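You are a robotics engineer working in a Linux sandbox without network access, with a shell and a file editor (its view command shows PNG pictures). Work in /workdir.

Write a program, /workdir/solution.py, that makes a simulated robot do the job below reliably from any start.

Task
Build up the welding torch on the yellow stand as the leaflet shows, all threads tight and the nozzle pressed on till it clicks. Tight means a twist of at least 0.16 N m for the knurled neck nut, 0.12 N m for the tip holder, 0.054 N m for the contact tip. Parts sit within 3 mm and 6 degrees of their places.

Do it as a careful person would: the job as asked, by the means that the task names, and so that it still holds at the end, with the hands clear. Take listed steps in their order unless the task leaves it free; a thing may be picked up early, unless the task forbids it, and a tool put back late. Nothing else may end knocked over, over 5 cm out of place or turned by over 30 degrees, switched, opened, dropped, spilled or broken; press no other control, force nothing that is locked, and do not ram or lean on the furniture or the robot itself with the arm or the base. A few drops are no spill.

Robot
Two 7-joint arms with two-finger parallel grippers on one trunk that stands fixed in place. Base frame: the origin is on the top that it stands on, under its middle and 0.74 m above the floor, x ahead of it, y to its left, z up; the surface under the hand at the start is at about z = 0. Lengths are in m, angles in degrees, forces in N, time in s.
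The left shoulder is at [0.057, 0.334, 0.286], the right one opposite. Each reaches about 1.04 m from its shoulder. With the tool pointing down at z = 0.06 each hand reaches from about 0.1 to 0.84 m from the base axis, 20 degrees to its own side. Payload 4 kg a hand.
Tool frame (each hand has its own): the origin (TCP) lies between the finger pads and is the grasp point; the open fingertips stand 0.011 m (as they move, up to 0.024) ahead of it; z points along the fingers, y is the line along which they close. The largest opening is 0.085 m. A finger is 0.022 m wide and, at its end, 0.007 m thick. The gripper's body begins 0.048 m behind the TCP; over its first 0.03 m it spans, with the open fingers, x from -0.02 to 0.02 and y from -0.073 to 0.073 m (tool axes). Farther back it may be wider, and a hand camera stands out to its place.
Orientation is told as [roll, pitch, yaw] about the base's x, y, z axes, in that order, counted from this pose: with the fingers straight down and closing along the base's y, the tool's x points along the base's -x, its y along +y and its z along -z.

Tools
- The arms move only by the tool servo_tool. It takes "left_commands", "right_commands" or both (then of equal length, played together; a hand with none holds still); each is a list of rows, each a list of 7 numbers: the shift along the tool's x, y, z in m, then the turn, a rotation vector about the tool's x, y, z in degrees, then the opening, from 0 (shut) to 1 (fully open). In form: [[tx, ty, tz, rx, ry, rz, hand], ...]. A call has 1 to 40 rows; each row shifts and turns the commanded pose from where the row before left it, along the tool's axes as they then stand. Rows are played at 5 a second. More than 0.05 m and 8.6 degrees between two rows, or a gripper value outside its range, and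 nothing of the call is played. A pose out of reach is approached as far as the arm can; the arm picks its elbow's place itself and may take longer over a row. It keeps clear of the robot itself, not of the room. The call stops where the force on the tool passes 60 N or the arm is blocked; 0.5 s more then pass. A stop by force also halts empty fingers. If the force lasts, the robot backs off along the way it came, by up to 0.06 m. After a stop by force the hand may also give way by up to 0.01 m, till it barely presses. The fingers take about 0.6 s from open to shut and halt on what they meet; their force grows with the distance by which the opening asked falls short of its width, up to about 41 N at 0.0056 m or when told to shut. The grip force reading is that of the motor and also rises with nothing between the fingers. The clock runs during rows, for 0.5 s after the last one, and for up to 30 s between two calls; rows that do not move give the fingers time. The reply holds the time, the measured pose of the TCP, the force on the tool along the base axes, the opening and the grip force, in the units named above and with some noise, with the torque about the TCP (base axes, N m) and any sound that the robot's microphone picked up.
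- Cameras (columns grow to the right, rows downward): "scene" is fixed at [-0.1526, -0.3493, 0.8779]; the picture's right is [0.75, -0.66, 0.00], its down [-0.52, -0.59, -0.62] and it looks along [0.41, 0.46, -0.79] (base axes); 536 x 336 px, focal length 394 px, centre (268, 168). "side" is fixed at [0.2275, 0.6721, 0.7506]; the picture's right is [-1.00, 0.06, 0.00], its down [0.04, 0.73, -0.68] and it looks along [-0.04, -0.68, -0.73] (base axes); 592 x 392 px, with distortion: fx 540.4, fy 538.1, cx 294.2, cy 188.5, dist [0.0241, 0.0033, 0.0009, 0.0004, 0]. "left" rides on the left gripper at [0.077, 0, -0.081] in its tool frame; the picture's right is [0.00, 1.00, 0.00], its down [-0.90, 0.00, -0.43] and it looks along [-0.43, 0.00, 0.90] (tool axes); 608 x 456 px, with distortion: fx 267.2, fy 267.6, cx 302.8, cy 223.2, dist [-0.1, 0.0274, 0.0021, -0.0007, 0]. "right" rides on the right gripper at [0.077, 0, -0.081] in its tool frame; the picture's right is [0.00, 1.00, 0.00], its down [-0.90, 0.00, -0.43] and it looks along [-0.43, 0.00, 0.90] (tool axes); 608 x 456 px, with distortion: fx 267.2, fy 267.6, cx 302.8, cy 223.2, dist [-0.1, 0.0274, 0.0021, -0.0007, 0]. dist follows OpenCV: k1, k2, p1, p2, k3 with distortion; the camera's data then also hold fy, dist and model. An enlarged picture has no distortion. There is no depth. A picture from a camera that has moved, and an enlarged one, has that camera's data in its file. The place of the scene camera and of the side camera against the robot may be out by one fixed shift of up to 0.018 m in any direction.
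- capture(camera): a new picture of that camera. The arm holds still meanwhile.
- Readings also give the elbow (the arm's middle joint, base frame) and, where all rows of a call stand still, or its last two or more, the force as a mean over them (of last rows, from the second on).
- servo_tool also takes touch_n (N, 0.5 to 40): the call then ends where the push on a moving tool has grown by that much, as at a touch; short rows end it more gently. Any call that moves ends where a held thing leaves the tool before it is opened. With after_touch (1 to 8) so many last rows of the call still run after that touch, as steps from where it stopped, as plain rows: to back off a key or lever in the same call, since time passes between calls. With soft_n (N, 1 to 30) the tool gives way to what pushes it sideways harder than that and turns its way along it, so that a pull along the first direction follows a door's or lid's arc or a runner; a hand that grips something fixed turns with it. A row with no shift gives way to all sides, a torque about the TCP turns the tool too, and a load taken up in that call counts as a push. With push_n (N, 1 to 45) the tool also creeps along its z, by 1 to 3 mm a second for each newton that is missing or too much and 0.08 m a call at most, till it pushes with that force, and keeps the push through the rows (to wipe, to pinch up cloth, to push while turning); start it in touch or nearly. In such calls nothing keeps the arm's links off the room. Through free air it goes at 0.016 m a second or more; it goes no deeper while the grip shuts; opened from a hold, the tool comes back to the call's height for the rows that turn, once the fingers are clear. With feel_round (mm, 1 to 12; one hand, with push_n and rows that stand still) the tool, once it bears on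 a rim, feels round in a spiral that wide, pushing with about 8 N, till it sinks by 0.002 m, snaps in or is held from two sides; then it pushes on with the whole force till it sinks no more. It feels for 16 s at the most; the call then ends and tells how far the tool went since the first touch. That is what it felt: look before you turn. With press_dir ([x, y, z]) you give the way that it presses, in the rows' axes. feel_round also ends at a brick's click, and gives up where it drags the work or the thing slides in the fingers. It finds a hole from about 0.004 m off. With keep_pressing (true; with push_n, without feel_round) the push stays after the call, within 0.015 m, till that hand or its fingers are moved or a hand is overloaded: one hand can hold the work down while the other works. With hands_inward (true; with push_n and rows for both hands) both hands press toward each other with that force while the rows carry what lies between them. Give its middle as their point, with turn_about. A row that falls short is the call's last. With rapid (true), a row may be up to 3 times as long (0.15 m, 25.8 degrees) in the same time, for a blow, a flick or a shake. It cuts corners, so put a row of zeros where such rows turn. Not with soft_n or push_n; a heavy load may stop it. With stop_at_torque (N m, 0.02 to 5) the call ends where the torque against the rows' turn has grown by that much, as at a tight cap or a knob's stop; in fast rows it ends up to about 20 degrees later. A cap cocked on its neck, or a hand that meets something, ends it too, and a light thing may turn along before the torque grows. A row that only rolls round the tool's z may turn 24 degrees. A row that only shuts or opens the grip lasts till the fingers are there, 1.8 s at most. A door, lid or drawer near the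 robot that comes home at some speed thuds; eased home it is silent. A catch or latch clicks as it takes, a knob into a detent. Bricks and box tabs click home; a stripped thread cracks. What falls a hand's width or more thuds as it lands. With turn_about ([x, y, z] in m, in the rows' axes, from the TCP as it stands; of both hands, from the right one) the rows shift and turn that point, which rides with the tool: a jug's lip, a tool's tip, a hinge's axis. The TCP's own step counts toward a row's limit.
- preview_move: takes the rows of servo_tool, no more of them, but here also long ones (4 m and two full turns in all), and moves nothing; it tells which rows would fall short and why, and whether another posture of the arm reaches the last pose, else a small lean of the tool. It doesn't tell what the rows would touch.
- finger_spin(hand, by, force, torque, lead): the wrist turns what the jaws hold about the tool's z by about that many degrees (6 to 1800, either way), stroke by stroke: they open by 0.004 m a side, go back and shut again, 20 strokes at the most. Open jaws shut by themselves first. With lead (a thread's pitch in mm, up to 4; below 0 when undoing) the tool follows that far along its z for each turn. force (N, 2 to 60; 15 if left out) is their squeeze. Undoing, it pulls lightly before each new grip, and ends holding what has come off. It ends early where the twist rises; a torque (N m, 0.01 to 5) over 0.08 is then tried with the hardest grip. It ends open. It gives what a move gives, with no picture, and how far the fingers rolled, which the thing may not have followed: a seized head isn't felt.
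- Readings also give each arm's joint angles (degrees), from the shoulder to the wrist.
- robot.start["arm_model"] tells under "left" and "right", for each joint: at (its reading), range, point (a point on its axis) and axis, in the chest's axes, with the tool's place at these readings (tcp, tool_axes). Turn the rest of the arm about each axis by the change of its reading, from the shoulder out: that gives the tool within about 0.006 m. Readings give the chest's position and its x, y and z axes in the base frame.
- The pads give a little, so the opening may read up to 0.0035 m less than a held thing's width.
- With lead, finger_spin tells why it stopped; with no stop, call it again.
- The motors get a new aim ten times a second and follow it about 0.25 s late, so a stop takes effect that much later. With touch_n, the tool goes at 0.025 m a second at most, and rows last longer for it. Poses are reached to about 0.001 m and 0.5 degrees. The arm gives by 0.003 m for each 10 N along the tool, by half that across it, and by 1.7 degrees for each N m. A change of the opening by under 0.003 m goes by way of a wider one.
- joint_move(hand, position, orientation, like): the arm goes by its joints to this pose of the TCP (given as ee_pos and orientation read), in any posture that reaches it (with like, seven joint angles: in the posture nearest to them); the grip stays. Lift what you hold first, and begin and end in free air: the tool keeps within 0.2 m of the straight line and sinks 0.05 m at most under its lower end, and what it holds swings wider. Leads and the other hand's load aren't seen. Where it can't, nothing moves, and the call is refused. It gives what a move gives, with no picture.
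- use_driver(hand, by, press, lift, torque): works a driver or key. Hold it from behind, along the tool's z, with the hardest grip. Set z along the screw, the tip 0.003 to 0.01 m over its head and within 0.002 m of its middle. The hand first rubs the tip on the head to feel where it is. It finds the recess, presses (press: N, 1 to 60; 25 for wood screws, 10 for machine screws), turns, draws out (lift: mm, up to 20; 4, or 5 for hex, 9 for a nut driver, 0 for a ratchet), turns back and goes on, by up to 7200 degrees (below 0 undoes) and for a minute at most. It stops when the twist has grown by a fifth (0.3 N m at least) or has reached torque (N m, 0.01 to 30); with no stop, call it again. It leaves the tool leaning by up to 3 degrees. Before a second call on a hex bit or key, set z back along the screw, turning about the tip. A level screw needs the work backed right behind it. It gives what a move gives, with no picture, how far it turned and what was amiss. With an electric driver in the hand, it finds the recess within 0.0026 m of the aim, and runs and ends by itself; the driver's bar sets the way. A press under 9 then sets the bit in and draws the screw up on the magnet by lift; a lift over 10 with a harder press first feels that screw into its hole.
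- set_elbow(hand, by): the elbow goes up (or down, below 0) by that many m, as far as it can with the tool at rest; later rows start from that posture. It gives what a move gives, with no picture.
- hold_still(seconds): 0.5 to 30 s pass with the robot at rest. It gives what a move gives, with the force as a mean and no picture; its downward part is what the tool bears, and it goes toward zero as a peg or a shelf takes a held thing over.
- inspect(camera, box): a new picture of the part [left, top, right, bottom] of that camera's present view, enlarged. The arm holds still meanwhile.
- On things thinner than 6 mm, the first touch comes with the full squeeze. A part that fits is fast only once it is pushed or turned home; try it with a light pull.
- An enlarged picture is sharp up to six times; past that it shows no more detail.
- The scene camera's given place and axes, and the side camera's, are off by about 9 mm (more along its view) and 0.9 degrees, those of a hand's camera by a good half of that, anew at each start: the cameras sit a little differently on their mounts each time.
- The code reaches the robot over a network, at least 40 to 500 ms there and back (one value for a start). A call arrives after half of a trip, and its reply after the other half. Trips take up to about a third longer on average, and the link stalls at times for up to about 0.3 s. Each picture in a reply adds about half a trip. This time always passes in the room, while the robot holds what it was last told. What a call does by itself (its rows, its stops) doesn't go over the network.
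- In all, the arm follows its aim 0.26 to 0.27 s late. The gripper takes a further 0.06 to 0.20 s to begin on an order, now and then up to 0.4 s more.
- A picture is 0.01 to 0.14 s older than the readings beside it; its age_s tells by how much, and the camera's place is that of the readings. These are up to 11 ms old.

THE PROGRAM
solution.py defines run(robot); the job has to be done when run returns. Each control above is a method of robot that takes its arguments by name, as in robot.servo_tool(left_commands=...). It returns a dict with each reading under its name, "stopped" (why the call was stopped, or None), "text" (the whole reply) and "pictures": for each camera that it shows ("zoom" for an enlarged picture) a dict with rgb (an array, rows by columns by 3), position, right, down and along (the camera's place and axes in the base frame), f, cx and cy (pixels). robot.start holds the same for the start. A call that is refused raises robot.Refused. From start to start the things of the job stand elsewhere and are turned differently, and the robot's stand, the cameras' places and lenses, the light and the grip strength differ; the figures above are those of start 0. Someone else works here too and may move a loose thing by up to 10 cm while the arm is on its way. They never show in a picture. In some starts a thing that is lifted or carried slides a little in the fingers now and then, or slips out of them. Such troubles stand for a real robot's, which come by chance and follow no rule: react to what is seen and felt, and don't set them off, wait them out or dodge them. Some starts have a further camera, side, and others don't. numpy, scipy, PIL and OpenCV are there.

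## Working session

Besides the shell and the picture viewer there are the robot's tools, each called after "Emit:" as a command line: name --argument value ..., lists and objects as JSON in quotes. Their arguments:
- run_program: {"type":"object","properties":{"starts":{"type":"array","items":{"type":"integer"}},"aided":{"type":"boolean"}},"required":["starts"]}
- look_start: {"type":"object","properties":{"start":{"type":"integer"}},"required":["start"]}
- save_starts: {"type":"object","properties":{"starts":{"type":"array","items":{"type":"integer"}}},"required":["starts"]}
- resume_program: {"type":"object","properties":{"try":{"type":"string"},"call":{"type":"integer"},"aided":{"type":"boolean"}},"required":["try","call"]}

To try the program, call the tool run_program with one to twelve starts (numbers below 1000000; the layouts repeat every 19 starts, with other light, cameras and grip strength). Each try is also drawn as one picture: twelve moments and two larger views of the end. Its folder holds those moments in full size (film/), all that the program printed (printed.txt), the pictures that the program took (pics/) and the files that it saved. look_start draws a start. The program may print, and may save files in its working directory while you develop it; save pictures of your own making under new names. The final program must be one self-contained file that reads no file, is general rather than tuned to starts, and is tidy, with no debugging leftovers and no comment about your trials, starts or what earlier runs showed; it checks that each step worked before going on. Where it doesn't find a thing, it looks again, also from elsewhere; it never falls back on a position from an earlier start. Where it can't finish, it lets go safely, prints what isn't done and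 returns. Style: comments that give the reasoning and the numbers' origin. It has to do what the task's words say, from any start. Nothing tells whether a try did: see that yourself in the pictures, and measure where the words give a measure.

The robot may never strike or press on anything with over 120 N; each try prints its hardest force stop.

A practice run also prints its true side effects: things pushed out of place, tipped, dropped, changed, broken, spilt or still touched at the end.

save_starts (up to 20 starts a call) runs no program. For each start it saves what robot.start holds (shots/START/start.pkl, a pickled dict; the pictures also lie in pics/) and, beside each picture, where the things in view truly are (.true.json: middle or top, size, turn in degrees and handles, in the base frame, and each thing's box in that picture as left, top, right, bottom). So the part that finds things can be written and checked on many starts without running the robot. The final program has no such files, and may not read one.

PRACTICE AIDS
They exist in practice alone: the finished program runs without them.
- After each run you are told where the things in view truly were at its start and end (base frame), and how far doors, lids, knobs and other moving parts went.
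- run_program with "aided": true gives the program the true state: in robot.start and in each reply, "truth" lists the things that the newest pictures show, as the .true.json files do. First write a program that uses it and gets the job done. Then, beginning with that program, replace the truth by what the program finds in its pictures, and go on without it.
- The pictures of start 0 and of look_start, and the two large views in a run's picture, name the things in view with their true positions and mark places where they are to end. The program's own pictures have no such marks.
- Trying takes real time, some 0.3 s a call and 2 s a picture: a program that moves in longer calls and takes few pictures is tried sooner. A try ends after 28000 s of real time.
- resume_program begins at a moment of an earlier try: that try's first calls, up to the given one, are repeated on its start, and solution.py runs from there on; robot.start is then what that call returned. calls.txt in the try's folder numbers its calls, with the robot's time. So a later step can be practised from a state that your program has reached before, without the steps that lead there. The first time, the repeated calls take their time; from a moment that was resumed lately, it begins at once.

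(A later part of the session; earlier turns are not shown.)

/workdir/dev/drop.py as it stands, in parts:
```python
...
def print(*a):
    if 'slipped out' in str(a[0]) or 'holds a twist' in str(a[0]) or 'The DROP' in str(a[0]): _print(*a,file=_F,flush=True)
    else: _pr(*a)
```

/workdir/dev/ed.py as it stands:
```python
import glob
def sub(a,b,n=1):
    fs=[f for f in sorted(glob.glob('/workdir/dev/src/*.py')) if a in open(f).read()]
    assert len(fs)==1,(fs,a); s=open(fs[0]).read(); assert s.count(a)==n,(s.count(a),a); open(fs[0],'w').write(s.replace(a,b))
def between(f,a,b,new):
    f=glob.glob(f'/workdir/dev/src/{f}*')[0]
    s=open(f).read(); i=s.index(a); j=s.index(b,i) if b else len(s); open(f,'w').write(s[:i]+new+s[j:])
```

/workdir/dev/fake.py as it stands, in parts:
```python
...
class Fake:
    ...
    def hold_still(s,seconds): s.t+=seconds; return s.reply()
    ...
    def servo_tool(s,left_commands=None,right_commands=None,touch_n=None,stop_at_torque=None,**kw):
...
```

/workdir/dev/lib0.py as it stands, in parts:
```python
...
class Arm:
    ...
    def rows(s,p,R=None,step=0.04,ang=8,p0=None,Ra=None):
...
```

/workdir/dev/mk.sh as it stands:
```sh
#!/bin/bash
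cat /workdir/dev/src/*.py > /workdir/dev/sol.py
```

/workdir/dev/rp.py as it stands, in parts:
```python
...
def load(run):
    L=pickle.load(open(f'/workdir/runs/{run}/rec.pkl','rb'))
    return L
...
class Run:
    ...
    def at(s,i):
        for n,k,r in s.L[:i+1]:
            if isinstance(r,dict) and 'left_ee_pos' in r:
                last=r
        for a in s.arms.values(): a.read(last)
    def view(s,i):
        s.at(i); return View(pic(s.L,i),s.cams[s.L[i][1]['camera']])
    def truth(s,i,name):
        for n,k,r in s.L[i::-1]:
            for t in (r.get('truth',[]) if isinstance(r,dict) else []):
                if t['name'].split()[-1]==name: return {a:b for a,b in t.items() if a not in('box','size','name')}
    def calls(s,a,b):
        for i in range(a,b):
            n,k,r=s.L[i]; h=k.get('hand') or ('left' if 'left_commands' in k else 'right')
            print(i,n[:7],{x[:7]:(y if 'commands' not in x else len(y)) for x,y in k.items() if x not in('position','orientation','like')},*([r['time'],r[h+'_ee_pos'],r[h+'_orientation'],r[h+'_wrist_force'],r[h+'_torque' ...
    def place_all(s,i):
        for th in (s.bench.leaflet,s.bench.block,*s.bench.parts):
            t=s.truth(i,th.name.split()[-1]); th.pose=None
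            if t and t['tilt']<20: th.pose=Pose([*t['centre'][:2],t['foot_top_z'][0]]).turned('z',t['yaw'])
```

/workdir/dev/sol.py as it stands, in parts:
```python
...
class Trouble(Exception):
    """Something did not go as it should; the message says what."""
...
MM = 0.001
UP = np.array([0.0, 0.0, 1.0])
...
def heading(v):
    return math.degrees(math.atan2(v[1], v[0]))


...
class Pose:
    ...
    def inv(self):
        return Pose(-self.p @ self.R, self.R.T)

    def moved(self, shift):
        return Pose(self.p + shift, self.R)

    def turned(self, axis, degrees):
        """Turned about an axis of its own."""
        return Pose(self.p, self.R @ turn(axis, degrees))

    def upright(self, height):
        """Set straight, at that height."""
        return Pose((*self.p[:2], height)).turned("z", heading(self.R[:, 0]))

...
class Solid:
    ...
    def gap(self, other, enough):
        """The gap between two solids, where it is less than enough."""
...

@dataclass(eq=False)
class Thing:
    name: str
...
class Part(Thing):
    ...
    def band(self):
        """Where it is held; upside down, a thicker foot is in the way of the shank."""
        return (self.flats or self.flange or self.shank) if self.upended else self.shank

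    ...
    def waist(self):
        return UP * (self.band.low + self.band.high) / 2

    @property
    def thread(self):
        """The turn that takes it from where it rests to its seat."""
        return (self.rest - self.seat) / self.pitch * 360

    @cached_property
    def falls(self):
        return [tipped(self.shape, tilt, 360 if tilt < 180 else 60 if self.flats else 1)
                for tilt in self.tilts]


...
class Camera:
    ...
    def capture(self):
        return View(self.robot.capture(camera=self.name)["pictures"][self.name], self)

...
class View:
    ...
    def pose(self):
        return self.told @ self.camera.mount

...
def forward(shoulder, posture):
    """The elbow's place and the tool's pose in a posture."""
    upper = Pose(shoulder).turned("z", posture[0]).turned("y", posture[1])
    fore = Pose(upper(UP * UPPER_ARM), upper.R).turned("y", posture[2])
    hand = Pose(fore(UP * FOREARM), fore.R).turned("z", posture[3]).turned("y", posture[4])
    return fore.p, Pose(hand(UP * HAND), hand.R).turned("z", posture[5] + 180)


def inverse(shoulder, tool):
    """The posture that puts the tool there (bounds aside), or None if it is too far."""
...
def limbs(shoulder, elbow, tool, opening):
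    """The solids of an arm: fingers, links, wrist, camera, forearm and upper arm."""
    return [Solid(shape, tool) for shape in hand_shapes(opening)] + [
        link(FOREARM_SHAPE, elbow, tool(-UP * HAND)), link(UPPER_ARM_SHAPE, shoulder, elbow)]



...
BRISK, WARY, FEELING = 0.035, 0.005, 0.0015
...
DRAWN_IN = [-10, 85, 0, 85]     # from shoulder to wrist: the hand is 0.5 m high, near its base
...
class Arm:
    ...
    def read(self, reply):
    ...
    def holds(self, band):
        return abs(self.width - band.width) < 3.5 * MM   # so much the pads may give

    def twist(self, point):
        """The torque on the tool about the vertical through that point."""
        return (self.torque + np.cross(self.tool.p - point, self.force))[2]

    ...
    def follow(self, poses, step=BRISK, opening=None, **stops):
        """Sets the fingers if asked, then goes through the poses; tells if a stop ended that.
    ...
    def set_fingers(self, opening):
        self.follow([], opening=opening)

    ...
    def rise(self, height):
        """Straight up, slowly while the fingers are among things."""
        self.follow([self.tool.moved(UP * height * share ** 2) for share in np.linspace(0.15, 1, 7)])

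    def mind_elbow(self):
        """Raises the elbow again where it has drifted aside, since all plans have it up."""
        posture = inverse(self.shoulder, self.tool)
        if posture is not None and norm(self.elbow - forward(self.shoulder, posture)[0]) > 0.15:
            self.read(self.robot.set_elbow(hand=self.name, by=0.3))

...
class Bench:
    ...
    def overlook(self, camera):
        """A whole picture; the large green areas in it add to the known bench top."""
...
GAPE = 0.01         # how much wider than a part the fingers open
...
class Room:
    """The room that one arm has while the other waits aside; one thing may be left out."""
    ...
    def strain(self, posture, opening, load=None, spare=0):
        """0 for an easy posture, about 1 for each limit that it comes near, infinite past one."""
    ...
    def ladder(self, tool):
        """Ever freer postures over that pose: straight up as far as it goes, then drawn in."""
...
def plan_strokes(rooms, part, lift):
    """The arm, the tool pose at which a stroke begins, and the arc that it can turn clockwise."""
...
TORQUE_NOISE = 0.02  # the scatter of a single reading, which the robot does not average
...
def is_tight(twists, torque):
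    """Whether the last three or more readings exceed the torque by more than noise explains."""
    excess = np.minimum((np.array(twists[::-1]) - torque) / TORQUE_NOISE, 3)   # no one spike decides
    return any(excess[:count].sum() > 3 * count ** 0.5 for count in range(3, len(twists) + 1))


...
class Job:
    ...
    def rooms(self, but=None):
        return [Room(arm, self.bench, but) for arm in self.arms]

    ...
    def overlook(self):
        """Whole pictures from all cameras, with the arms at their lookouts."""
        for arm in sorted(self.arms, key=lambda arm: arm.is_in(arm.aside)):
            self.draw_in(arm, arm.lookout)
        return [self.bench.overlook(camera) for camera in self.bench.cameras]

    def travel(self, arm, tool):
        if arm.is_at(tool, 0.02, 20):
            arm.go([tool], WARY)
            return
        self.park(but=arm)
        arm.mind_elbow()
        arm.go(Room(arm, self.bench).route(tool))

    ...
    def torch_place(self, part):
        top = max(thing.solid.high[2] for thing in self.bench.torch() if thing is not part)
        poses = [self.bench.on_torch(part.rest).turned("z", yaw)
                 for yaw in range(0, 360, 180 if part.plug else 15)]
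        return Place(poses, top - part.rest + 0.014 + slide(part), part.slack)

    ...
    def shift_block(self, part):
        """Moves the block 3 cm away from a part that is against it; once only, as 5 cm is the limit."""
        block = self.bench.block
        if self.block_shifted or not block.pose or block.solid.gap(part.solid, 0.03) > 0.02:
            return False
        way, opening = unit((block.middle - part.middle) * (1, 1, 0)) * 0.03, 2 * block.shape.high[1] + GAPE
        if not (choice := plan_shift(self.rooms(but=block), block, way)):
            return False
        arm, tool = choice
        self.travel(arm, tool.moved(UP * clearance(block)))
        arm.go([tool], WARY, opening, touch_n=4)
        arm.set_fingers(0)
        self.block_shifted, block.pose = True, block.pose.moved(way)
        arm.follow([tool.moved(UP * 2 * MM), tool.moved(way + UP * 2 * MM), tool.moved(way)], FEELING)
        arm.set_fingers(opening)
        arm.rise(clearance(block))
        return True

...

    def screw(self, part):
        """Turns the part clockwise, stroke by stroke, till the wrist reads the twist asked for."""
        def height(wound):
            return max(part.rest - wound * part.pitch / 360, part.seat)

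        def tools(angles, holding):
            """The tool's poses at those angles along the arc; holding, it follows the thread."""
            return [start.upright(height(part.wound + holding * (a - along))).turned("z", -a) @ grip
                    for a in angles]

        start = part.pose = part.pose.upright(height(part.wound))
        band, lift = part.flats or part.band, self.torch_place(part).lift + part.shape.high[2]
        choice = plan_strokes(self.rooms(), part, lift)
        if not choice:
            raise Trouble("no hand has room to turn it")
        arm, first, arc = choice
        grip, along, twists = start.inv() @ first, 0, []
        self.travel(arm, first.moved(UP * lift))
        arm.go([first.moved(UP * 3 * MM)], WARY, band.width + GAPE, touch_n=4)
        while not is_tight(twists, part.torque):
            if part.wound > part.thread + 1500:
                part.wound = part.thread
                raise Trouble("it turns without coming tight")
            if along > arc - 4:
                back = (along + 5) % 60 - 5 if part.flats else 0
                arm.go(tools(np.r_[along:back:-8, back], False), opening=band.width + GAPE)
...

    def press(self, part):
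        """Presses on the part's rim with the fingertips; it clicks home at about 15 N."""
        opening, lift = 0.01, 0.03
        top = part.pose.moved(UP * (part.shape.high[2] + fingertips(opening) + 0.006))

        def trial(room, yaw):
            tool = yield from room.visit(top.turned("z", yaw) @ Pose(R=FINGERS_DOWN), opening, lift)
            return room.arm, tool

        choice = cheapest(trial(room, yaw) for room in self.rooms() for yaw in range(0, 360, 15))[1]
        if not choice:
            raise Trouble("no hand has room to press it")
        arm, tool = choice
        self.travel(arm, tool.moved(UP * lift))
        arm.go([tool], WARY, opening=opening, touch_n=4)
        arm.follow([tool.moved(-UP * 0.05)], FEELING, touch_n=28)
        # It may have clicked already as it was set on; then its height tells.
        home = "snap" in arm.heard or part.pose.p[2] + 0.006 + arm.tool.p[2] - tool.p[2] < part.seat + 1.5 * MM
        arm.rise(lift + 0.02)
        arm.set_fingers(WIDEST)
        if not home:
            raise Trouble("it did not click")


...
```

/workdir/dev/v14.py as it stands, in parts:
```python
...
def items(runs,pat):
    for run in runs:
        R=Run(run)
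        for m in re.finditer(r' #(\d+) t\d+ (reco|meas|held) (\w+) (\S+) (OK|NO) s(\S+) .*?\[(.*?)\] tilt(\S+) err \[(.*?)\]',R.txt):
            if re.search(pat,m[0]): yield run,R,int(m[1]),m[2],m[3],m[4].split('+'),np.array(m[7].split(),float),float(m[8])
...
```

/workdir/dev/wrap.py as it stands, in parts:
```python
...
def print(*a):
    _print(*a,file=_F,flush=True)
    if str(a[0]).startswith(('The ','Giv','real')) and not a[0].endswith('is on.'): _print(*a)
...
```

```bash
cd /workdir/dev; export OMP_NUM_THREADS=1 OPENBLAS_NUM_THREADS=1; cat > s5.py <<'E'
from rp import *
import sys
R=Run(sys.argv[1]); a,b=int(sys.argv[2]),int(sys.argv[3]); out=[]
for i in range(a,b):
    n,k,r=R.L[i]
    if n!='servo_tool': continue
    h='left' if 'left_commands' in k else 'right'; arm=R.arms[h]; arm.read(r); rows=np.array(k[h+'_commands'])
    if rows[-1,6]>0: out.append('|'); continue
    out.append(f"{rows[:,5].sum():.0f}{'S' if r['stopped'] else ''}:{arm.twist(R.bench.stand.pose.p)*100:.0f}"); g=(r[h+'_gripper_force'],r[h+'_width'])
print(' '.join(out)); print(g)
E
python s5.py 030_start54 447 742; grep -v "^   #" ../runs/030_start53/log.txt | sed -n '/nut is on/,/insulator is on/p' | cut -c1-150
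```

```text
| | | | | | 0:-1 285:-3 | | 0:-0 285:-1 | | 0:1 285:-0 | | 0:-1 285:0 | | 0:-1 180:0 95:1 10:3 | | 0:1 95:7 3:4 3:7 3:7 3:6 3:7 3:7 3:6 3:5 3:8 3:6 3:8 3:7 3:4 3:3 3:4 95:6 3:5 3:5 3:6 3:2 3:5 3:5 3:5 3:4 3:5 3:4 3:3 3:8 3:5 3:3 3:8 3:2 | | 0:-2 3:6 3:2 95:8 3:9 3:4 3:3 3:8 3:5 3:6 3:4 3:2 3:9 3:7 3:7 3:7 3:5 3:7 3:4 3:3 3:3 95:7 3:6 3:4 3:-1 3:3 3:3 23:7 | | 0:-1 3:3 3:6 3:5 3:5 3:5 3:6 3:6 3:4 3:7 3:7 3:8 3:6 3:4 3:6 3:4 3:11 3:9 3:6 3:5 3:2 3:6 3:9 3:6 3:8 3:3 3:3 3:7 3:9 3:3 3:5 3:6 3:2 3:5 3:9 3:5 3:9 3:6 3:5 3:5 3:5 3:8 3:8 3:9 3:1 3:6 3:10 3:4 3:5 3:5 3:3 3:8 3:4 3:3 3:6 3:7 3:-1 3:2 95:9 3:4 3:5 3:5 3:2 3:4 4:8 | | 0:-1 3:6 3:5 3:7 3:7 3:6 3:11 3:5 3:3 3:6 3:4 3:3 3:7 3:6 3:4 3:4 3:9 3:5 3:8 3:6 3:4 3:7 3:7 3:2 3:5 3:5 3:7 3:7 3:7 3:5 3:4 3:7 3:2 3:3 3:7 95:6 3:5 3:5 3:4 3:7 3:7 3:12 0:6 3:5 3:4 3:7 3:6 3:4 3:14 0:8 3:3 3:1 3:9 3:3 3:6 3:6 3:3 3:3 3:11 3:-0 3:4 3:8 16:7 | | 0:0 3:4 3:3 3:6 3:3 3:8 3:7 3:6 3:5 3:2 3:3 95:6 3:6 3:6 3:6 3:8 3:7 3:8 3:6 3:3 3:3 3:6 3:5 3:9 3:5 3:4 3:1 95:5 3:11 3:8 3:7 3:3 3:5 3:8 | | 0:-1 3:5 3:5 3:4 3:6 3:7 3:4 3:6 3:4 3:6 3:11 3:6 3:7 3:7 3:1 3:3 95:6 | | | | | 0:-1 95:5 3:9 3:9 3:9 | |
(23.5, 0.0099)
The knurled neck nut is on.
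PLAN insulator right lean 0 [0.2116 0.2708 0.0303] q [76. 58. 65.  0. 57. -1.]
 #160 t463 reco nozzle ri OK s0.61 sh1.00 c0.47 alt0.39 [0.2385 0.3358 0.0335] tilt0.0 err [-0.5  0.8 -0.5] T0 0.2s
 #161 t463 reco insulator ri OK s0.68 sh1.00 c0.80 alt0.46 [0.2113 0.2697 0.007 ] tilt0.0 err [ 0.3 -0.3  0. ] T0 0.2s
The DROP insulator way [0.2185, 0.1423, 0.1853]
The insulator: it slipped out of the fingers.
 #170 t482 meas insulator ri+si NO s0.14 sh0.91 c0.00 alt0.00 [ 0.1906 -0.0408  0.1711] tilt1.1 err [ -30.4 -213.8  164.1] T0 1.2s
 #173 t488 meas insulator ri+sc NO s0.18 sh0.91 c0.00 alt0.00 [ 0.1896 -0.0385  0.1713] tilt1.3 err [ -31.4 -211.5  164.3] T0 1.1s
 #175 t488 meas insulator ri+sc NO s0.13 sh1.00 c0.00 alt0.00 [ 0.1905 -0.0405  0.1927] tilt0.4 err [ -30.5 -213.5  185.7] T0 0.8s
 #184 t503 reco block ri OK s0.89 sh1.00 c0.91 alt0.00 [ 0.3052 -0.2878  0.012 ] tilt0.0 err [ 0.2 -0.8  0. ] T0 0.3s
 #185 t503 reco insulator le OK s0.72 sh1.00 c0.80 alt0.58 [0.2212 0.1742 0.007 ] tilt0.0 err [0.2 1.2 0. ] T0 0.4s
 #188 t517 reco diffuser le OK s0.75 sh1.00 c0.57 alt0.41 [0.1531 0.1379 0.007 ] tilt0.0 err [-0.9 -0.1  0. ] T0 0.1s
 #189 t517 reco insulator le OK s0.87 sh1.00 c0.80 alt0.49 [0.2212 0.1729 0.007 ] tilt0.0 err [ 0.2 -0.1  0. ] T0 0.2s
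PLAN insulator right lean 0 [0.2212 0.1729 0.0303] q [ 72.  48.  89.   0.  43. -78.]
 #195 t543 reco diffuser ri OK s0.78 sh1.00 c0.44 alt0.30 [0.1528 0.1374 0.007 ] tilt0.0 err [-1.2 -0.6  0. ] T0 0.2s
 #196 t543 reco insulator ri OK s0.67 sh1.00 c0.86 alt0.45 [0.2211 0.1728 0.007 ] tilt0.0 err [ 0.1 -0.2  0. ] T0 0.2s
The insulator: the fingers closed to 0 mm, which is not its width.
PLAN insulator right lean 0 [0.222  0.1699 0.0303] q [ 72.  48.  89.   0.  43. -35.]
 #203 t559 reco diffuser ri OK s0.77 sh1.00 c0.40 alt0.38 [0.1528 0.1379 0.007 ] tilt0.0 err [-1.2 -0.1  0. ] T0 0.2s
 #204 t559 reco insulator ri NO s0.07 sh1.00 c0.00 alt0.00 [0.2201 0.1874 0.007 ] tilt0.0 err [-57.9 -57.6   0. ] T0 0.2s
 #206 t564 reco diffuser ri OK s0.78 sh0.42 c0.19 alt0.34 [0.153 0.138 0.007] tilt0.0 err [-1. -0.  0.] T0 0.2s
 #207 t564 reco insulator ri NO s0.04 sh1.00 c0.00 alt0.00 [0.226  0.1702 0.007 ] tilt0.0 err [-52.  -74.8   0. ] T0 0.2s
 #209 t564 reco insulator ri OK s0.87 sh1.00 c0.81 alt0.45 [0.2789 0.2457 0.007 ] tilt0.0 err [0.9 0.7 0. ] T0 0.3s
PLAN insulator right lean 0 [0.2789 0.2457 0.0303] q [69. 57. 66.  0. 56. 23.]
 #211 t569 reco nozzle ri OK s0.66 sh1.00 c0.76 alt0.40 [0.237  0.336  0.0335] tilt0.0 err [-2.   1.  -0.5] T0 0.2s
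 #212 t569 reco insulator ri OK s0.66 sh1.00 c0.80 alt0.45 [0.2782 0.2449 0.007 ] tilt0.0 err [ 0.2 -0.1  0. ] T0 0.2s
 #219 t583 held insulator ri+si OK s0.63 sh0.80 c0.59 alt0.00 [ 0.1896 -0.0403  0.2305] tilt0.2 err [-0.4 -0.3 -0.5] T0 1.1s
 #227 t599 meas insulator ri+si OK s0.63 sh0.97 c0.74 alt0.00 [ 0.1898 -0.0397  0.179 ] tilt1.6 err [-0.2  0.3 -0. ] T0 1.0s
The insulator is on.
```

```bash
cd /workdir/dev; export OMP_NUM_THREADS=1 OPENBLAS_NUM_THREADS=1; cat > s6.py <<'E'
from rp import *
import sys,os,collections
for p in sorted(glob.glob('/workdir/runs/0[23]*/rec.pkl')):
    run=os.path.basename(os.path.dirname(p))
    if run<sys.argv[1]: continue
    L=load(run); d=collections.defaultdict(list)
    for n,k,r in L:
        if n!='servo_tool' or isinstance(r,str): continue
        h='left' if 'left_commands' in k else 'right'
        if k[h+'_commands'][-1][6]==0:
            w=r[h+'_width']*1e3; W=min((0,10,12,16.5,20,26.5,37),key=lambda x:abs(x-w)); d[W,h[0]].append(r[h+'_gripper_force'])
    print(run[1:3],run[9:],' '.join(f'{w:.0f}{h}:{np.median(v):.0f}' for (w,h),v in sorted(d.items())))
E
python s6.py 024; python - <<'E'
import pickle
s=pickle.load(open('/workdir/shots/3/start.pkl','rb')); print([k for k in s]); print(s['text'][:200])
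E
```

```text
24 0 10l:41 10r:41 12l:41 16l:41 16r:41 20r:41 26r:41 37l:41
24 10 10r:41 12r:41 16l:41 16r:41 20l:41 20r:41 26l:41 37r:40
24 12 10l:44 10r:44 12l:44 16r:44 20r:44 26r:44 37r:44
24 3 0l:22 0r:25 10l:31 10r:31 12l:31 16l:31 16r:31 20l:31 20r:31 26r:31 37l:31 37r:31
24 5 10r:44 12r:44 16l:44 16r:44 20l:44 26r:44 37r:43
24 8 10r:32 12l:32 16r:32 20l:32 20r:32 26r:32 37r:32
25 10 16r:41
26 10 16r:41
27 10 0r:32 16r:40
28 1 10r:37 12r:37 16l:37 16r:37 20l:37 26r:37 37l:37
28 2 0r:25 10r:32 12l:32 16l:32 16r:32 20l:32 26l:32 37l:31 37r:32
28 4 0r:28 10l:36 10r:36 12l:36 16r:36 20l:36 20r:36 26r:36 37r:36
28 6 0r:30 10l:42 10r:42 12r:42 16r:42 20l:42 20r:42 26r:42 37r:42
28 7 10l:39 10r:39 12r:39 16r:39 20r:39 26r:39 37l:39 37r:38
28 9 0l:34 0r:35 10l:43 10r:43 12r:43 16l:43 16r:43 20l:43 20r:43 26r:43 37l:42 37r:42
29 41 0l:19 0r:19 16l:25 16r:25 37l:25
29 49 0l:19 0r:17 10r:23 12l:22 12r:23 16l:23 16r:23 20l:23 20r:23 26l:23 37l:23 37r:23
29 51 0l:31 0r:28 10r:39 12r:39 16r:39 20l:39 20r:39 26l:39 26r:39 37r:39
29 52 0l:32 0r:32 10r:40 12l:40 12r:40 16l:40 16r:40 20l:40 20r:40 26l:40 37r:40
29 53 0l:29 0r:28 10l:36 10r:36 12l:36 12r:36 16r:36 20r:36 37l:36 37r:36
29 54 0r:19 16r:24 26l:24 37r:24
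29 55 0l:34 10l:45 12l:45 16l:45 20l:45 26l:45 37l:45
29 56 10r:37 12l:37 16l:37 16r:36 20l:37 26r:37 37r:36
30 41 0l:19 0r:20 16l:25 16r:25 37l:25
30 53 0l:24 0r:29 10l:36 10r:36 12l:36 12r:36 16l:36 16r:36 20r:36 26r:36 37l:36
30 54 0l:20 0r:19 10l:24 10r:24 12l:24 16l:24 16r:24 20l:24 20r:24 26r:24 37l:24 37r:24
30 55 0l:35 10l:45 12l:45 16l:45 16r:45 20l:45 26l:45 37l:45 37r:45
['stopped', 'text', 'time', 'left_ee_pos', 'left_orientation', 'left_wrist_force', 'left_torque', 'left_width', 'left_gripper_force', 'left_joint angles', 'left_elbow', 'right_ee_pos', 'right_orientation', 'right_wrist_force', 'right_torque', 'right_width', 'right_gripper_force', 'right_joint angles', 'right_elbow', 'chest position', 'chest axes', 'pictures', 'arm_model']
time: 0.0
left_ee_pos: [0.5427, -0.0313, 0.323]
left_orientation: [0.0, 0.0, 0.0]
left_wrist_force: [-0.5, -0.1, -1.5]
left_torque: [-0.04, 0.0, 0.03]
left_width: 0.085
left_gripper_force: 0.1
left_jo
```

```bash
cd /workdir/dev; export OMP_NUM_THREADS=1 OPENBLAS_NUM_THREADS=1; cat > s7.py <<'E'
"""twist series of each screwing"""
from rp import *
import sys
for run in sys.argv[1:]:
  R=Run(run)
  for m in re.finditer(r' #(\d+) t\d+ meas (\w+) [^\n]*\n(STROKES[^\n]*)\n.*? #(\d+) t\d+ meas',R.txt,re.S):
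    out=[];g=0
    for i in range(int(m[1]),int(m[4])):
        n,k,r=R.L[i]
        if n!='servo_tool': continue
        h='left' if 'left_commands' in k else 'right'; arm=R.arms[h]; arm.read(r); rows=np.array(k[h+'_commands'])
        if rows[-1,6]>0:
            if out and out[-1]!='|': out.append('|')
            continue
        out.append(f"{norm(rows[:,3:6].sum(0)):.0f}{'S' if r['stopped'] else ''}:{arm.twist(R.bench.stand.pose.p)*100:.0f}".replace('3:','',1) if norm(rows[:,3:6].sum(0))<4 else f"{norm(rows[:,3:6].sum(0)):.0f}{'S' if r['stopped'] else ''}:{arm.twist(R.bench.stand.pose.p)*100:.0f}"); g=r[h+'_gripper_force']
    print(run,m[2],g,m[3][8:],len(out),' '.join(out[-28:]),'yaw',R.truth(int(m[1]),m[2])['yaw'],R.truth(int(m[4]),m[2])['yaw'])
E
python s7.py 030_start54 029_start49 024_start3 030_start55; python - <<'E'
from rp import *
R=Run('030_start54'); print([t for t in R.L[742][2]['truth'] if 'tip' in t['name']]); print(R.L[480][2]['text'])
E
```

```text
030_start54 nut 23.3 right lean -40 z 0.1192 arc 180 29 180:0 | 0:5 180:4 | 0:-0 180:-5 | 0:1 180:0 | 0:4 180:-1 | 0:3 58:-1 95S:-0 1 1 2 -1 7 54S:-10 13 18 24 0:21 | yaw 90.0 102.0
030_start54 holder 23.7 left lean 0 z 0.2175 arc 240 28 0:0 240:2 | 0:-2 240:1 | 0:0 240:-2 | 0:-0 240:-1 | 0:-0 240:0 | 0:3 120:0 95:-3 25:4 | 0:-2 95S:0 7 8 16 20 0:15 | yaw -92.0 -110.0
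030_start54 tip 23.7 right lean 0 z 0.2446 arc 285 264 4 1 95:5 11 8 7 3 5 8 | 0:-1 5 5 4 6 7 4 6 4 6 11 6 7 7 1 3 95:6 | yaw -32.0 -27.0
029_start49 nut 22.6 right lean -20 z 0.1218 arc 300 18 0:5 300:-2 | 0:1 300:2 | 0:-3 300:-8 | 0:-3 60:-2 95:6 10 14 21 24 0:21 | yaw 39.0 51.0
029_start49 holder 22.6 left lean 0 z 0.2175 arc 240 28 0:1 240:-0 | 0:-2 240:2 | 0:0 241:-4 | 0:0 240:2 | 0:-1 240:1 | 0:2 120:-3 95:2 25:-0 | 0:1 95S:4 9 12 13 16 19 | yaw 45.0 26.0
029_start49 tip 23.6 right lean 0 z 0.2446 arc 270 37 0:1 270:-1 | 0:1 241:1 30:-4 | 0:0 95:7 4 3 5 5 6 5 10 5 8 9 8 7 2 5 7 9 7 9 | yaw -27.0 -20.0
024_start3 nut 30.7 left lean -30 z 0.1199 arc 150 44 2 6 0 132:-1 | 0:0 150:-1 | 0:0 59:6 -1 3 5 2 1 76:6 | 0:2 -3 1 0 2 8 95S:-9 20 18 25 | yaw -71.0 -59.0
024_start3 holder 30.9 left lean 0 z 0.2175 arc 240 30 | 0:2 240:-1 | 0:-0 240:2 | 0:-2 241:-2 | 0:-1 240:2 | 0:-0 120:1 95:3 25:6 | 0:-1 4 2 11 12 11 18 0:17 24 | yaw -102.0 -122.0
024_start3 tip 30.3 right lean 0 z 0.2446 arc 285 31 0:-1 285:-4 | 0:-0 285:0 | 0:-1 285:0 | 0:-1 179:1 95:2 11:1 | 0:-1 95S:-0 4 7 10 6 10 3 8 8 5 5 11 | yaw 58.0 58.0
030_start55 nut 44.6 left lean -20 z 0.1198 arc 300 18 0:-2 300:2 | 0:6 300:-1 | 0:-4 300:2 | 0:-1 59:1 95:4 95S:3 13 21 18 20 | yaw -46.0 -36.0
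030_start55 holder 45.0 left lean 0 z 0.2175 arc 240 28 0:-2 240:4 | 0:-0 240:-0 | 0:0 240:3 | 0:1 240:1 | 0:-1 241:0 | 0:-1 120:-0 95:-4 25:3 | 0:1 95S:4 10 12 16 18 22 | yaw 135.0 115.0
030_start55 tip 45.0 left lean 0 z 0.2466 arc 285 23 0:0 285:1 | 0:-6 285:-3 | 0:-1 285:-3 | 0:2 285:-2 | 0:-3 180:1 95:0 11:4 | 0:-6 95S:-2 10 7 11 | yaw -86.0 -87.0
[{'name': 'tip holder', 'centre': [0.24, -0.14, 0.2], 'size': [0.016, 0.018, 0.028], 'yaw': -111.0, 'tilt': 0, 'foot_top_z': [0.186, 0.214]}, {'name': 'contact tip', 'centre': [0.24, -0.14, 0.224], 'size': [0.01, 0.01, 0.032], 'yaw': -27.0, 'tilt': 0, 'foot_top_z': [0.208, 0.24]}]
time: 1277.0
left_ee_pos: [0.2283, 0.6213, 0.49]
left_orientation: [0.1, 19.8, -120.0]
left_wrist_force: [0.2, -0.5, -0.3]
left_torque: [0.0, 0.05, -0.01]
left_width: 0.0852
left_gripper_force: 0.1
left_joint angles: [-58.2, -9.9, 1.6, 84.9, 0.2, 85.2, -0.1]
left_elbow: [0.0181, 0.2694, 0.6996]
right_ee_pos: [0.24, -0.1402, 0.2409]
right_orientation: [0.0, -0.2, -93.0]
right_wrist_force: [0.3, 1.0, 5.7]
right_torque: [0.02, 0.0, 0.07]
right_width: 0.0101
right_gripper_force: 23.9
right_joint angles: [20.1, -0.8, -25.6, 120.6, -0.3, 60.3, 41.4]
right_elbow: [0.0557, -0.3402, 0.7092]
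right joints allow a turn about the tool's z of: [210.0, -130.0]
chest position: [-0.0001, -0.0001, 0.2857]
chest axes: [[1.0, 0.0, 0.0], [0.0, 1.0, 0.0], [0.0, 0.0, 1.0]]
```

```bash
cd /workdir/dev; export OMP_NUM_THREADS=1 OPENBLAS_NUM_THREADS=1; python - <<'E'
from rp import *
R=Run('030_start54'); R.calls(466,484)
E
sed -n 470,473p ../runs/030_start54/calls.txt | cut -c1-150
```

```text
466 servo_t {'right_c': 2} 1209.6 [0.2395, -0.1406, 0.2422] [-0.1, 0.2, 10.9] [0.2, 0.6, 0.3] [0.03, -0.02, -0.01] 0.0099 None 
467 servo_t {'right_c': 37, 'stop_at': 0.1} 1217.7 [0.24, -0.1406, 0.2412] [0.0, 0.0, 86.1] [0.2, 0.1, -0.7] [0.0, 0.0, 0.0] 0.0099 None 
468 servo_t {'right_c': 39} 1226.5 [0.2399, -0.1395, 0.2421] [0.2, -0.1, 10.7] [0.5, 0.3, 0.5] [-0.03, 0.03, 0.0] 0.0196 None 
469 servo_t {'right_c': 2} 1227.7 [0.2397, -0.14, 0.2408] [-0.2, 0.1, 11.2] [-0.3, 0.5, 0.2] [-0.01, -0.03, 0.03] 0.0196 None 
470 servo_t {'right_c': 2} 1229.0 [0.2397, -0.14, 0.2408] [-0.4, -0.3, 11.2] [-0.2, -0.1, 0.0] [0.05, -0.01, -0.01] 0.0099 None 
471 servo_t {'right_c': 24, 'stop_at': 0.1} 1235.3 [0.2401, -0.1405, 0.2406] [-0.2, 0.1, -168.8] [0.5, -0.1, -2.4] [-0.02, -0.03, 0.0] 0.0099 None 
472 servo_t {'right_c': 39, 'stop_at': 0.1} 1243.9 [0.2397, -0.1401, 0.2405] [0.0, -0.1, 96.0] [0.3, 0.5, -6.3] [0.03, 0.0, 0.01] 0.0099 None 
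473 servo_t {'right_c': 6, 'stop_at': 0.1} 1245.9 [0.2397, -0.1402, 0.2405] [0.0, 0.1, 86.2] [0.9, 0.5, -6.5] [0.01, -0.03, 0.03] 0.0099 None 
474 servo_t {'right_c': 39} 1255.8 [0.2397, -0.1397, 0.2421] [0.0, 0.2, 10.6] [0.7, -0.6, 0.4] [0.01, -0.01, 0.02] 0.02 None 
475 servo_t {'right_c': 2} 1257.0 [0.2393, -0.1397, 0.2411] [0.0, 0.2, 11.1] [0.2, 1.2, 0.0] [0.01, 0.01, 0.01] 0.02 None 
476 servo_t {'right_c': 2} 1258.5 [0.2394, -0.1397, 0.2411] [0.0, 0.2, 11.1] [0.8, 0.2, 0.0] [-0.03, -0.02, 0.01] 0.0101 None 
477 servo_t {'right_c': 39, 'stop_at': 0.1} 1273.5 [0.2401, -0.14, 0.2411] [0.0, -0.1, -84.0] [0.0, -0.1, 0.2] [-0.03, 0.0, 0.07] 0.0101 None 
478 servo_t {'right_c': 2} 1274.7 [0.2401, -0.1398, 0.2411] [0.1, 0.1, -87.3] [-0.4, -0.1, 3.9] [0.03, 0.01, 0.04] 0.0101 None 
479 servo_t {'right_c': 2} 1275.8 [0.24, -0.1402, 0.241] [0.1, 0.2, -90.0] [0.3, -0.2, 2.4] [-0.02, 0.06, 0.07] 0.0101 None 
480 servo_t {'right_c': 2} 1277.0 [0.24, -0.1402, 0.2409] [0.0, -0.2, -93.0] [0.3, 1.0, 5.7] [0.02, 0.0, 0.07] 0.0101 None 
481 servo_t {'right_c': 2} 1278.1 [0.2397, -0.1396, 0.2409] [0.2, -0.1, -96.0] [0.6, -0.3, 5.8] [-0.05, -0.01, 0.06] 0.0101 None 
482 servo_t {'right_c': 2} 1279.3 [0.24, -0.1401, 0.2408] [-0.2, 0.1, -98.9] [1.0, 0.9, 5.1] [0.01, -0.05, 0.07] 0.0101 None 
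483 servo_t {'right_c': 2} 1280.4 [0.24, -0.1405, 0.2407] [-0.1, 0.3, -101.9] [0.3, 0.0, 5.3] [-0.01, 0.03, 0.07] 0.0101 None 
470 1229.0 s servo_tool
471 1235.3 s servo_tool
472 1243.9 s servo_tool
473 1245.9 s servo_tool
```

```bash
cd /workdir; cat > solution.py <<'E'
import numpy as np
def run(robot):
    def go(rows,**k):
        r=robot.servo_tool(right_commands=rows,**k); return r
    def yaw():
        r=robot.capture(camera='side'); return [t['yaw'] for t in r['truth'] if t['name']=='contact tip']
    def mean():
        r=robot.hold_still(seconds=0.5); T=[r['right_torque'][2]]
        for _ in range(7): r=robot.hold_still(seconds=0.5); T.append(r['right_torque'][2])
        return round(np.mean(T),3),r['right_wrist_force'][2]
    S=[robot.start]
    def turn(n,pace,st,show=True):
        r=go([[0,0,0,0,0,pace,0]]*n+[[0]*7],stop_at_torque=st); d=(S[0]['right_orientation'][2]-r['right_orientation'][2]+20)%360-20; S[0]=r
        print(f'st{st} p{pace} went {d:.0f}/{n*pace:.0f}','STOP' if r['stopped'] else '-',r['right_torque'][2],*([mean(),yaw()] if show else [])); return r
    def regrip(back=0):
        go([[0]*6+[0.235]]+[[0,0,0,0,0,-8,0.235]]*int(back/8)+[[0]*6+[0.235]]); S[0]=go([[0]*7]*2)
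    for st in (0.02,0.03,0.04,0.05): r=turn(20,2.5,st,False)
    left=(S[0]['right_orientation'][2]-100)%360
    go([[0,0,0,0,0,left/39,0]]*39); regrip(264); print(yaw())
    for st in (0.03,0.04,0.05,0.06,0.07,0.08,0.09):
        r=turn(24,1.5,st); regrip(24)
        if st==0.04: print(r['stopped'])
    regrip(100)
    for st in (0.08,0.09,0.1,0.12):
        r=turn(8,8,st); regrip(40)
    r=robot.finger_spin(hand='right',by=60,force=60,torque=0.09); print([l for l in r['text'].split('\n') if not l.startswith(('left','right_','chest'))],yaw())
    r=robot.finger_spin(hand='right',by=60,force=60,torque=0.06,lead=1); print([l for l in r['text'].split('\n') if not l.startswith(('left','right_','chest'))],yaw())
E
```

```text
(no output)
```

Emit:
resume_program --try "030_start54" --call 470 --aided true

```text
start 54: the program ran to its end; ended at 1490 s after 146 calls; force stops 0; side effects: none; picture: runs/031_start54/film.png
truly, at the start (base frame, m): torch neck middle [0.291, -0.529, 0.065], turned -106.0 degrees; insulator middle [0.086, 0.1, 0.007], turned 55.0 degrees; gas diffuser middle [0.254, 0.162, 0.007], turned 42.0 degrees; knurled neck nut middle [0.316, 0.138, 0.01], turned 145.0 degrees; tip holder middle [0.271, -0.296, 0.014], turned -58.0 degrees; contact tip middle [0.2, -0.345, 0.016], turned 160.0 degrees; gas nozzle middle [0.281, -0.031, 0.034], turned -81.0 degrees; leaflet middle [0.5, -0.126, 0.133], turned -100.0 degrees; nylon block middle [0.3, -0.5, 0.012], turned -106.0 degrees
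truly, at the end (base frame, m): torch neck middle [0.24, -0.14, 0.138], turned -89.0 degrees; insulator middle [0.24, -0.141, 0.179], turned -159.0 degrees; gas diffuser middle [0.24, -0.14, 0.205], turned -98.0 degrees; knurled neck nut middle [0.24, -0.14, 0.098], turned 102.0 degrees; tip holder middle [0.24, -0.14, 0.2], turned -107.0 degrees; contact tip middle [0.24, -0.14, 0.224], turned -23.0 degrees; gas nozzle middle [0.281, -0.031, 0.034], turned -81.0 degrees; leaflet middle [0.5, -0.126, 0.133], turned -100.0 degrees; nylon block middle [0.3, -0.5, 0.012], turned -106.0 degrees
st0.02 p2.5 went 50/50 - 0.0
st0.03 p2.5 went 50/50 - 0.01
st0.04 p2.5 went 50/50 - 0.0
st0.05 p2.5 went 50/50 - 0.02
[-1.0]
st0.03 p1.5 went 10/36 STOP 0.0 (np.float64(-0.0), 0.5) [-11.0]
st0.04 p1.5 went 6/36 STOP 0.0 (np.float64(0.018), 0.7) [-16.0]
stopped in row 5 (right hand): the torque grew by the amount asked; the commanded pose is now the measured one
st0.05 p1.5 went 2/36 STOP -0.02 (np.float64(0.0), -0.4) [-18.0]
st0.06 p1.5 went 2/36 STOP -0.01 (np.float64(0.006), 0.0) [-20.0]
st0.07 p1.5 went 3/36 STOP -0.02 (np.float64(-0.019), 0.9) [-21.0]
st0.08 p1.5 went 10/36 STOP -0.04 (np.float64(0.0), 0.3) [-22.0]
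st0.09 p1.5 went 36/36 - 0.08 (np.float64(0.053), 0.6) [-25.0]
st0.08 p8 went 24/64 STOP -0.02 (np.float64(0.005), 0.5) [-22.0]
st0.09 p8 went 63/64 - 0.03 (np.float64(0.045), 0.0) [-25.0]
st0.1 p8 went 64/64 - 0.03 (np.float64(0.035), -0.4) [-26.0]
st0.12 p8 went 64/64 - 0.07 (np.float64(0.053), 0.0) [-26.0]
['time: 1475.8', 'fingers rolled: 60.0', 'strokes: 1'] [-26.0]
['time: 1489.2', 'fingers rolled: 9.0', 'strokes: 2', 'stopped: the twist at the wrist rose to the torque asked for'] [-23.0]
```

```bash
cd /workdir/dev; export OMP_NUM_THREADS=1 OPENBLAS_NUM_THREADS=1; cat > e8.py <<'E'
from ed import *
sub('''@dataclass(eq=False)
class Place:''','''class Screwing:
    """A hand that screws a part down in strokes, each from the first pose clockwise along an arc."""

    STEPS = 12   # of 3 degrees; from the first resistance, each thread is tight within 25 degrees

    def __init__(self, part, arm, first, arc):
        self.part, self.arm, self.first, self.arc = part, arm, first, arc
        self.band, self.start, self.along = part.flats or part.band, part.pose, 0

    def tools(self, angles, holding):
        """The tool's poses at those angles along the arc; holding, it follows the thread."""
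        levels = [self.part.level(holding * (angle - self.along)) for angle in angles]
        return [self.start.upright(level).turned("z", -angle) @ self.start.inv() @ self.first
                for level, angle in zip(levels, angles)]

    def go_back(self, angle):
        self.arm.go(self.tools(np.r_[self.along:angle:-8, angle], False), opening=self.band.width + GAPE)
        self.along = angle

    def turn(self, span, pace, **stops):
        """Turns the part by span, at pace a row; tells if a stop ended that."""
        arm, part = self.arm, self.part
        angles = self.along + np.linspace(0, span, math.ceil(span / pace) + 1)[1:]
        stopped = arm.follow(self.tools(angles, True), **stops)
        if not arm.holds(self.band):
            raise Trouble("it is no longer between the fingers")
        gain = (heading(self.first.R[:, 1]) - heading(arm.tool.R[:, 1]) - self.along + 20) % 360 - 20
        part.wound, self.along = part.wound + gain, self.along + gain
        part.pose = self.start.upright(part.level()).turned("z", -self.along)
        return stopped

    def tighten(self):
        """Turns on by small steps while something resists; gives the twists, each read at rest."""
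        twists, torque = [], self.part.torque
        while len(twists) < self.STEPS and self.along < self.arc - 4 and not is_tight(twists, torque):
            # A stop eases the hand, so the first steps say nothing about the thread.
            if len(twists) > 4 and np.mean(twists[2:]) < 1.5 * TORQUE_NOISE:
                break
            self.turn(0 if twists and twists[-1] > torque + 3 * TORQUE_NOISE else 3, 3)
            twists.append(self.arm.twist(self.start.p))
        return twists

    def stroke(self):
        """Takes a new grip and turns; gives the twist that the part has borne, if that is enough."""
        arm, part = self.arm, self.part
        limit = min(0.1, 1.25 * part.torque)
        self.go_back((self.along + 5) % 60 - 5 if part.flats else 0)
        arm.mind_elbow()
        arm.go(self.tools([self.along], False))
        arm.set_fingers(0)
        while (left := self.arc - self.along) > 4:
            # The seat is hard and a stop comes late, so the last third of a turn is slow.
            brisk = min(left, part.thread - 120 - part.wound)
            span, pace = (brisk, 8) if brisk > 8 else (min(left, 95), 2.5)
            stopped = self.turn(span, pace, stop_at_torque=limit)
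            twists = self.tighten() if stopped or arm.twist(self.start.p) > 2 * TORQUE_NOISE else []
            if is_tight(twists, part.torque):
                return np.mean(twists[-3:])
            # Where the pads slip, a reading at rest shows only two thirds of the twist that
            # they gave while turning. The stop judges that one, and without noise.
            if len(twists) == self.STEPS:
                return limit if stopped and limit > part.torque else None
        return None


@dataclass(eq=False)
class Place:''')
between('80','    def screw(self','    def press(self','''    def screw(self, part):
        """Turns the part clockwise, stroke by stroke, till the wrist feels the twist asked for."""
        part.pose = part.pose.upright(part.level())
        lift = self.torch_place(part).lift + part.shape.high[2]
        if not (choice := plan_strokes(self.rooms(), part, lift)):
            raise Trouble("no hand has room to turn it")
        hand = Screwing(part, *choice)
        self.travel(hand.arm, hand.first.moved(UP * lift))
        hand.arm.go([hand.first.moved(UP * 3 * MM)], WARY, hand.band.width + GAPE, touch_n=4)
        while not (twist := hand.stroke()):
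            if part.wound > part.thread + 1500:
                part.wound = part.thread
                raise Trouble("it turns without coming tight")
        print(f"The {part.name} has borne a twist of {twist:.2f} N m.")
        hand.go_back(0)
        hand.arm.rise(lift)

''')
sub('''    @cached_property
    def falls''','''    def level(self, more=0):
        """Its height on the thread, once it is turned that much more."""
        return max(self.rest - (self.wound + more) * self.pitch / 360, self.seat)

    @cached_property
    def falls''')
sub('''        arm.set_fingers(0)
        while (left :=''','''        arm.set_fingers(0)
        if not arm.holds(self.band):
            raise Trouble("it is not between the fingers")
        while (left :=''')
sub('''        if not arm.holds(self.band):
            raise Trouble("it is no longer between the fingers")
''','')
E
python e8.py; ./mk.sh; sed -i "s/'holds a twist'/'borne a twist'/" drop.py
cat > v33.py <<'E'
from rp import *
R=Run('030_start41'); R.calls(133,141); i=140; R.at(i); R.place_all(i); B=R.bench; part=R.parts['nut']; t=R.truth(i,'nut'); print(t)
for j in range(3,45):
    if R.L[j][0]=='capture':
        v=R.view(j); v.camera.capture=lambda v=v:v; B.overlook(v.camera)
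for a in R.arms.values(): a.aside=np.r_[-60*a.side,DRAWN_IN,0]
for i in (138,140):
    R.at(i); arm=R.arms['left']; arm.opening=0; part.pose=None
    room=Room(arm,B); q=inverse(arm.shoulder,arm.tool); print(q,[np.round(r) for r in room.ladder(arm.tool)], [room.strain(q,0,None,s) for s in (0,.007,.02)])
    el,tool=forward(arm.shoulder,q); print(el,arm.elbow)
    print([[(k,round(s.gap(o,0.04)*1e3)) for k,o in enumerate(room.obstacles) if s.gap(o,0.04)<0.04] for s in limbs(arm.shoulder,el,tool,0.037)])
    print([np.round(inverse(arm.shoulder,arm.tool.moved(UP*h))) for h in (0.04,0.08,0.12)])
E
python v33.py
```

```text
133 servo_t {'left_co': 21} 339.4 [0.1159, -0.1534, 0.0798] [-15.5, -9.5, 69.5] [-0.6, -0.7, 0.3] [-0.02, 0.0, -0.01] 0.0851 None 
134 inspect {'camera': 'left', 'box': [236, 169, 408, 297]}
135 servo_t {'left_co': 12, 'touch_n': 4} 343.9 [0.1183, -0.1516, 0.038] [-15.1, -9.7, 68.9] [-0.2, -0.7, -0.7] [0.01, 0.0, -0.01] 0.0468 None 
136 servo_t {'left_co': 3, 'touch_n': 4} 345.3 [0.1167, -0.1516, 0.0356] [-15.1, -9.7, 68.9] [-0.5, 0.5, 0.6] [0.02, 0.02, -0.02] 0.0468 None 
137 servo_t {'left_co': 2} 346.9 [0.1169, -0.1519, 0.0359] [-15.1, -9.7, 69.4] [-0.1, 0.7, 0.3] [-0.01, 0.03, -0.03] 0.0369 None 
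138 servo_t {'left_co': 8} 349.4 [0.1157, -0.1515, 0.0812] [-15.1, -9.7, 69.4] [-0.2, 0.3, 1.3] [0.03, -0.02, 0.0] 0.0369 None 
139 servo_t {'left_co': 11} 352.6 [0.1172, -0.1524, 0.2977] [-15.1, -9.7, 69.4] [-1.6, -0.7, 0.4] [0.0, 0.0, 0.02] 0.0369 None 
140 servo_t {'left_co': 8} 355.2 [0.1176, -0.1511, 0.3007] [-15.1, -9.7, 69.4] [1.3, -0.3, -0.2] [-0.05, -0.01, -0.03] 0.0369 None 
{'centre': [0.126, -0.144, 0.284], 'yaw': 156.0, 'tilt': 90, 'foot_top_z': [0.258, 0.31]}
[-94.2886  41.836   93.4845  22.1025  51.804    2.7496] [array([-94.,  42.,  93.,  22.,  52.,   3.]), array([-94.,  38.,  92.,  21.,  57.,   5.])] [np.float64(0.8934752318684436), inf, inf]
[0.039  0.0501 0.5993] [0.1674 0.0336 0.5679]
[[(3, 15), (6, 25)], [(3, 28), (6, 21)], [(2, 15), (17, 23)], [(2, 16), (17, 38)], [(2, 37), (17, 21)], [(1, -48)]]
[array([-94.,  38.,  92.,  21.,  57.,   5.]), array([-94.,  35.,  89.,  19.,  63.,   8.]), array([-94.,  32.,  86.,  19.,  68.,  10.])]
[-94.0754  27.3693  74.4096  17.3351  83.4463  15.0282] [array([-94.,  27.,  74.,  17.,  83.,  15.])] [inf, inf, inf]
[0.0463 0.137  0.6595] [0.1512 0.1155 0.6364]
[[], [], [(16, 8), (17, -6)], [(2, 15), (17, -3)], [(16, 7), (17, -4)], [(1, -28)]]
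[array([-94.,  27.,  68.,  17.,  90.,  17.]), array([-94.,  26.,  61.,  17.,  97.,  19.]), array([-94.,  27.,  53.,  18., 104.,  22.])]
```

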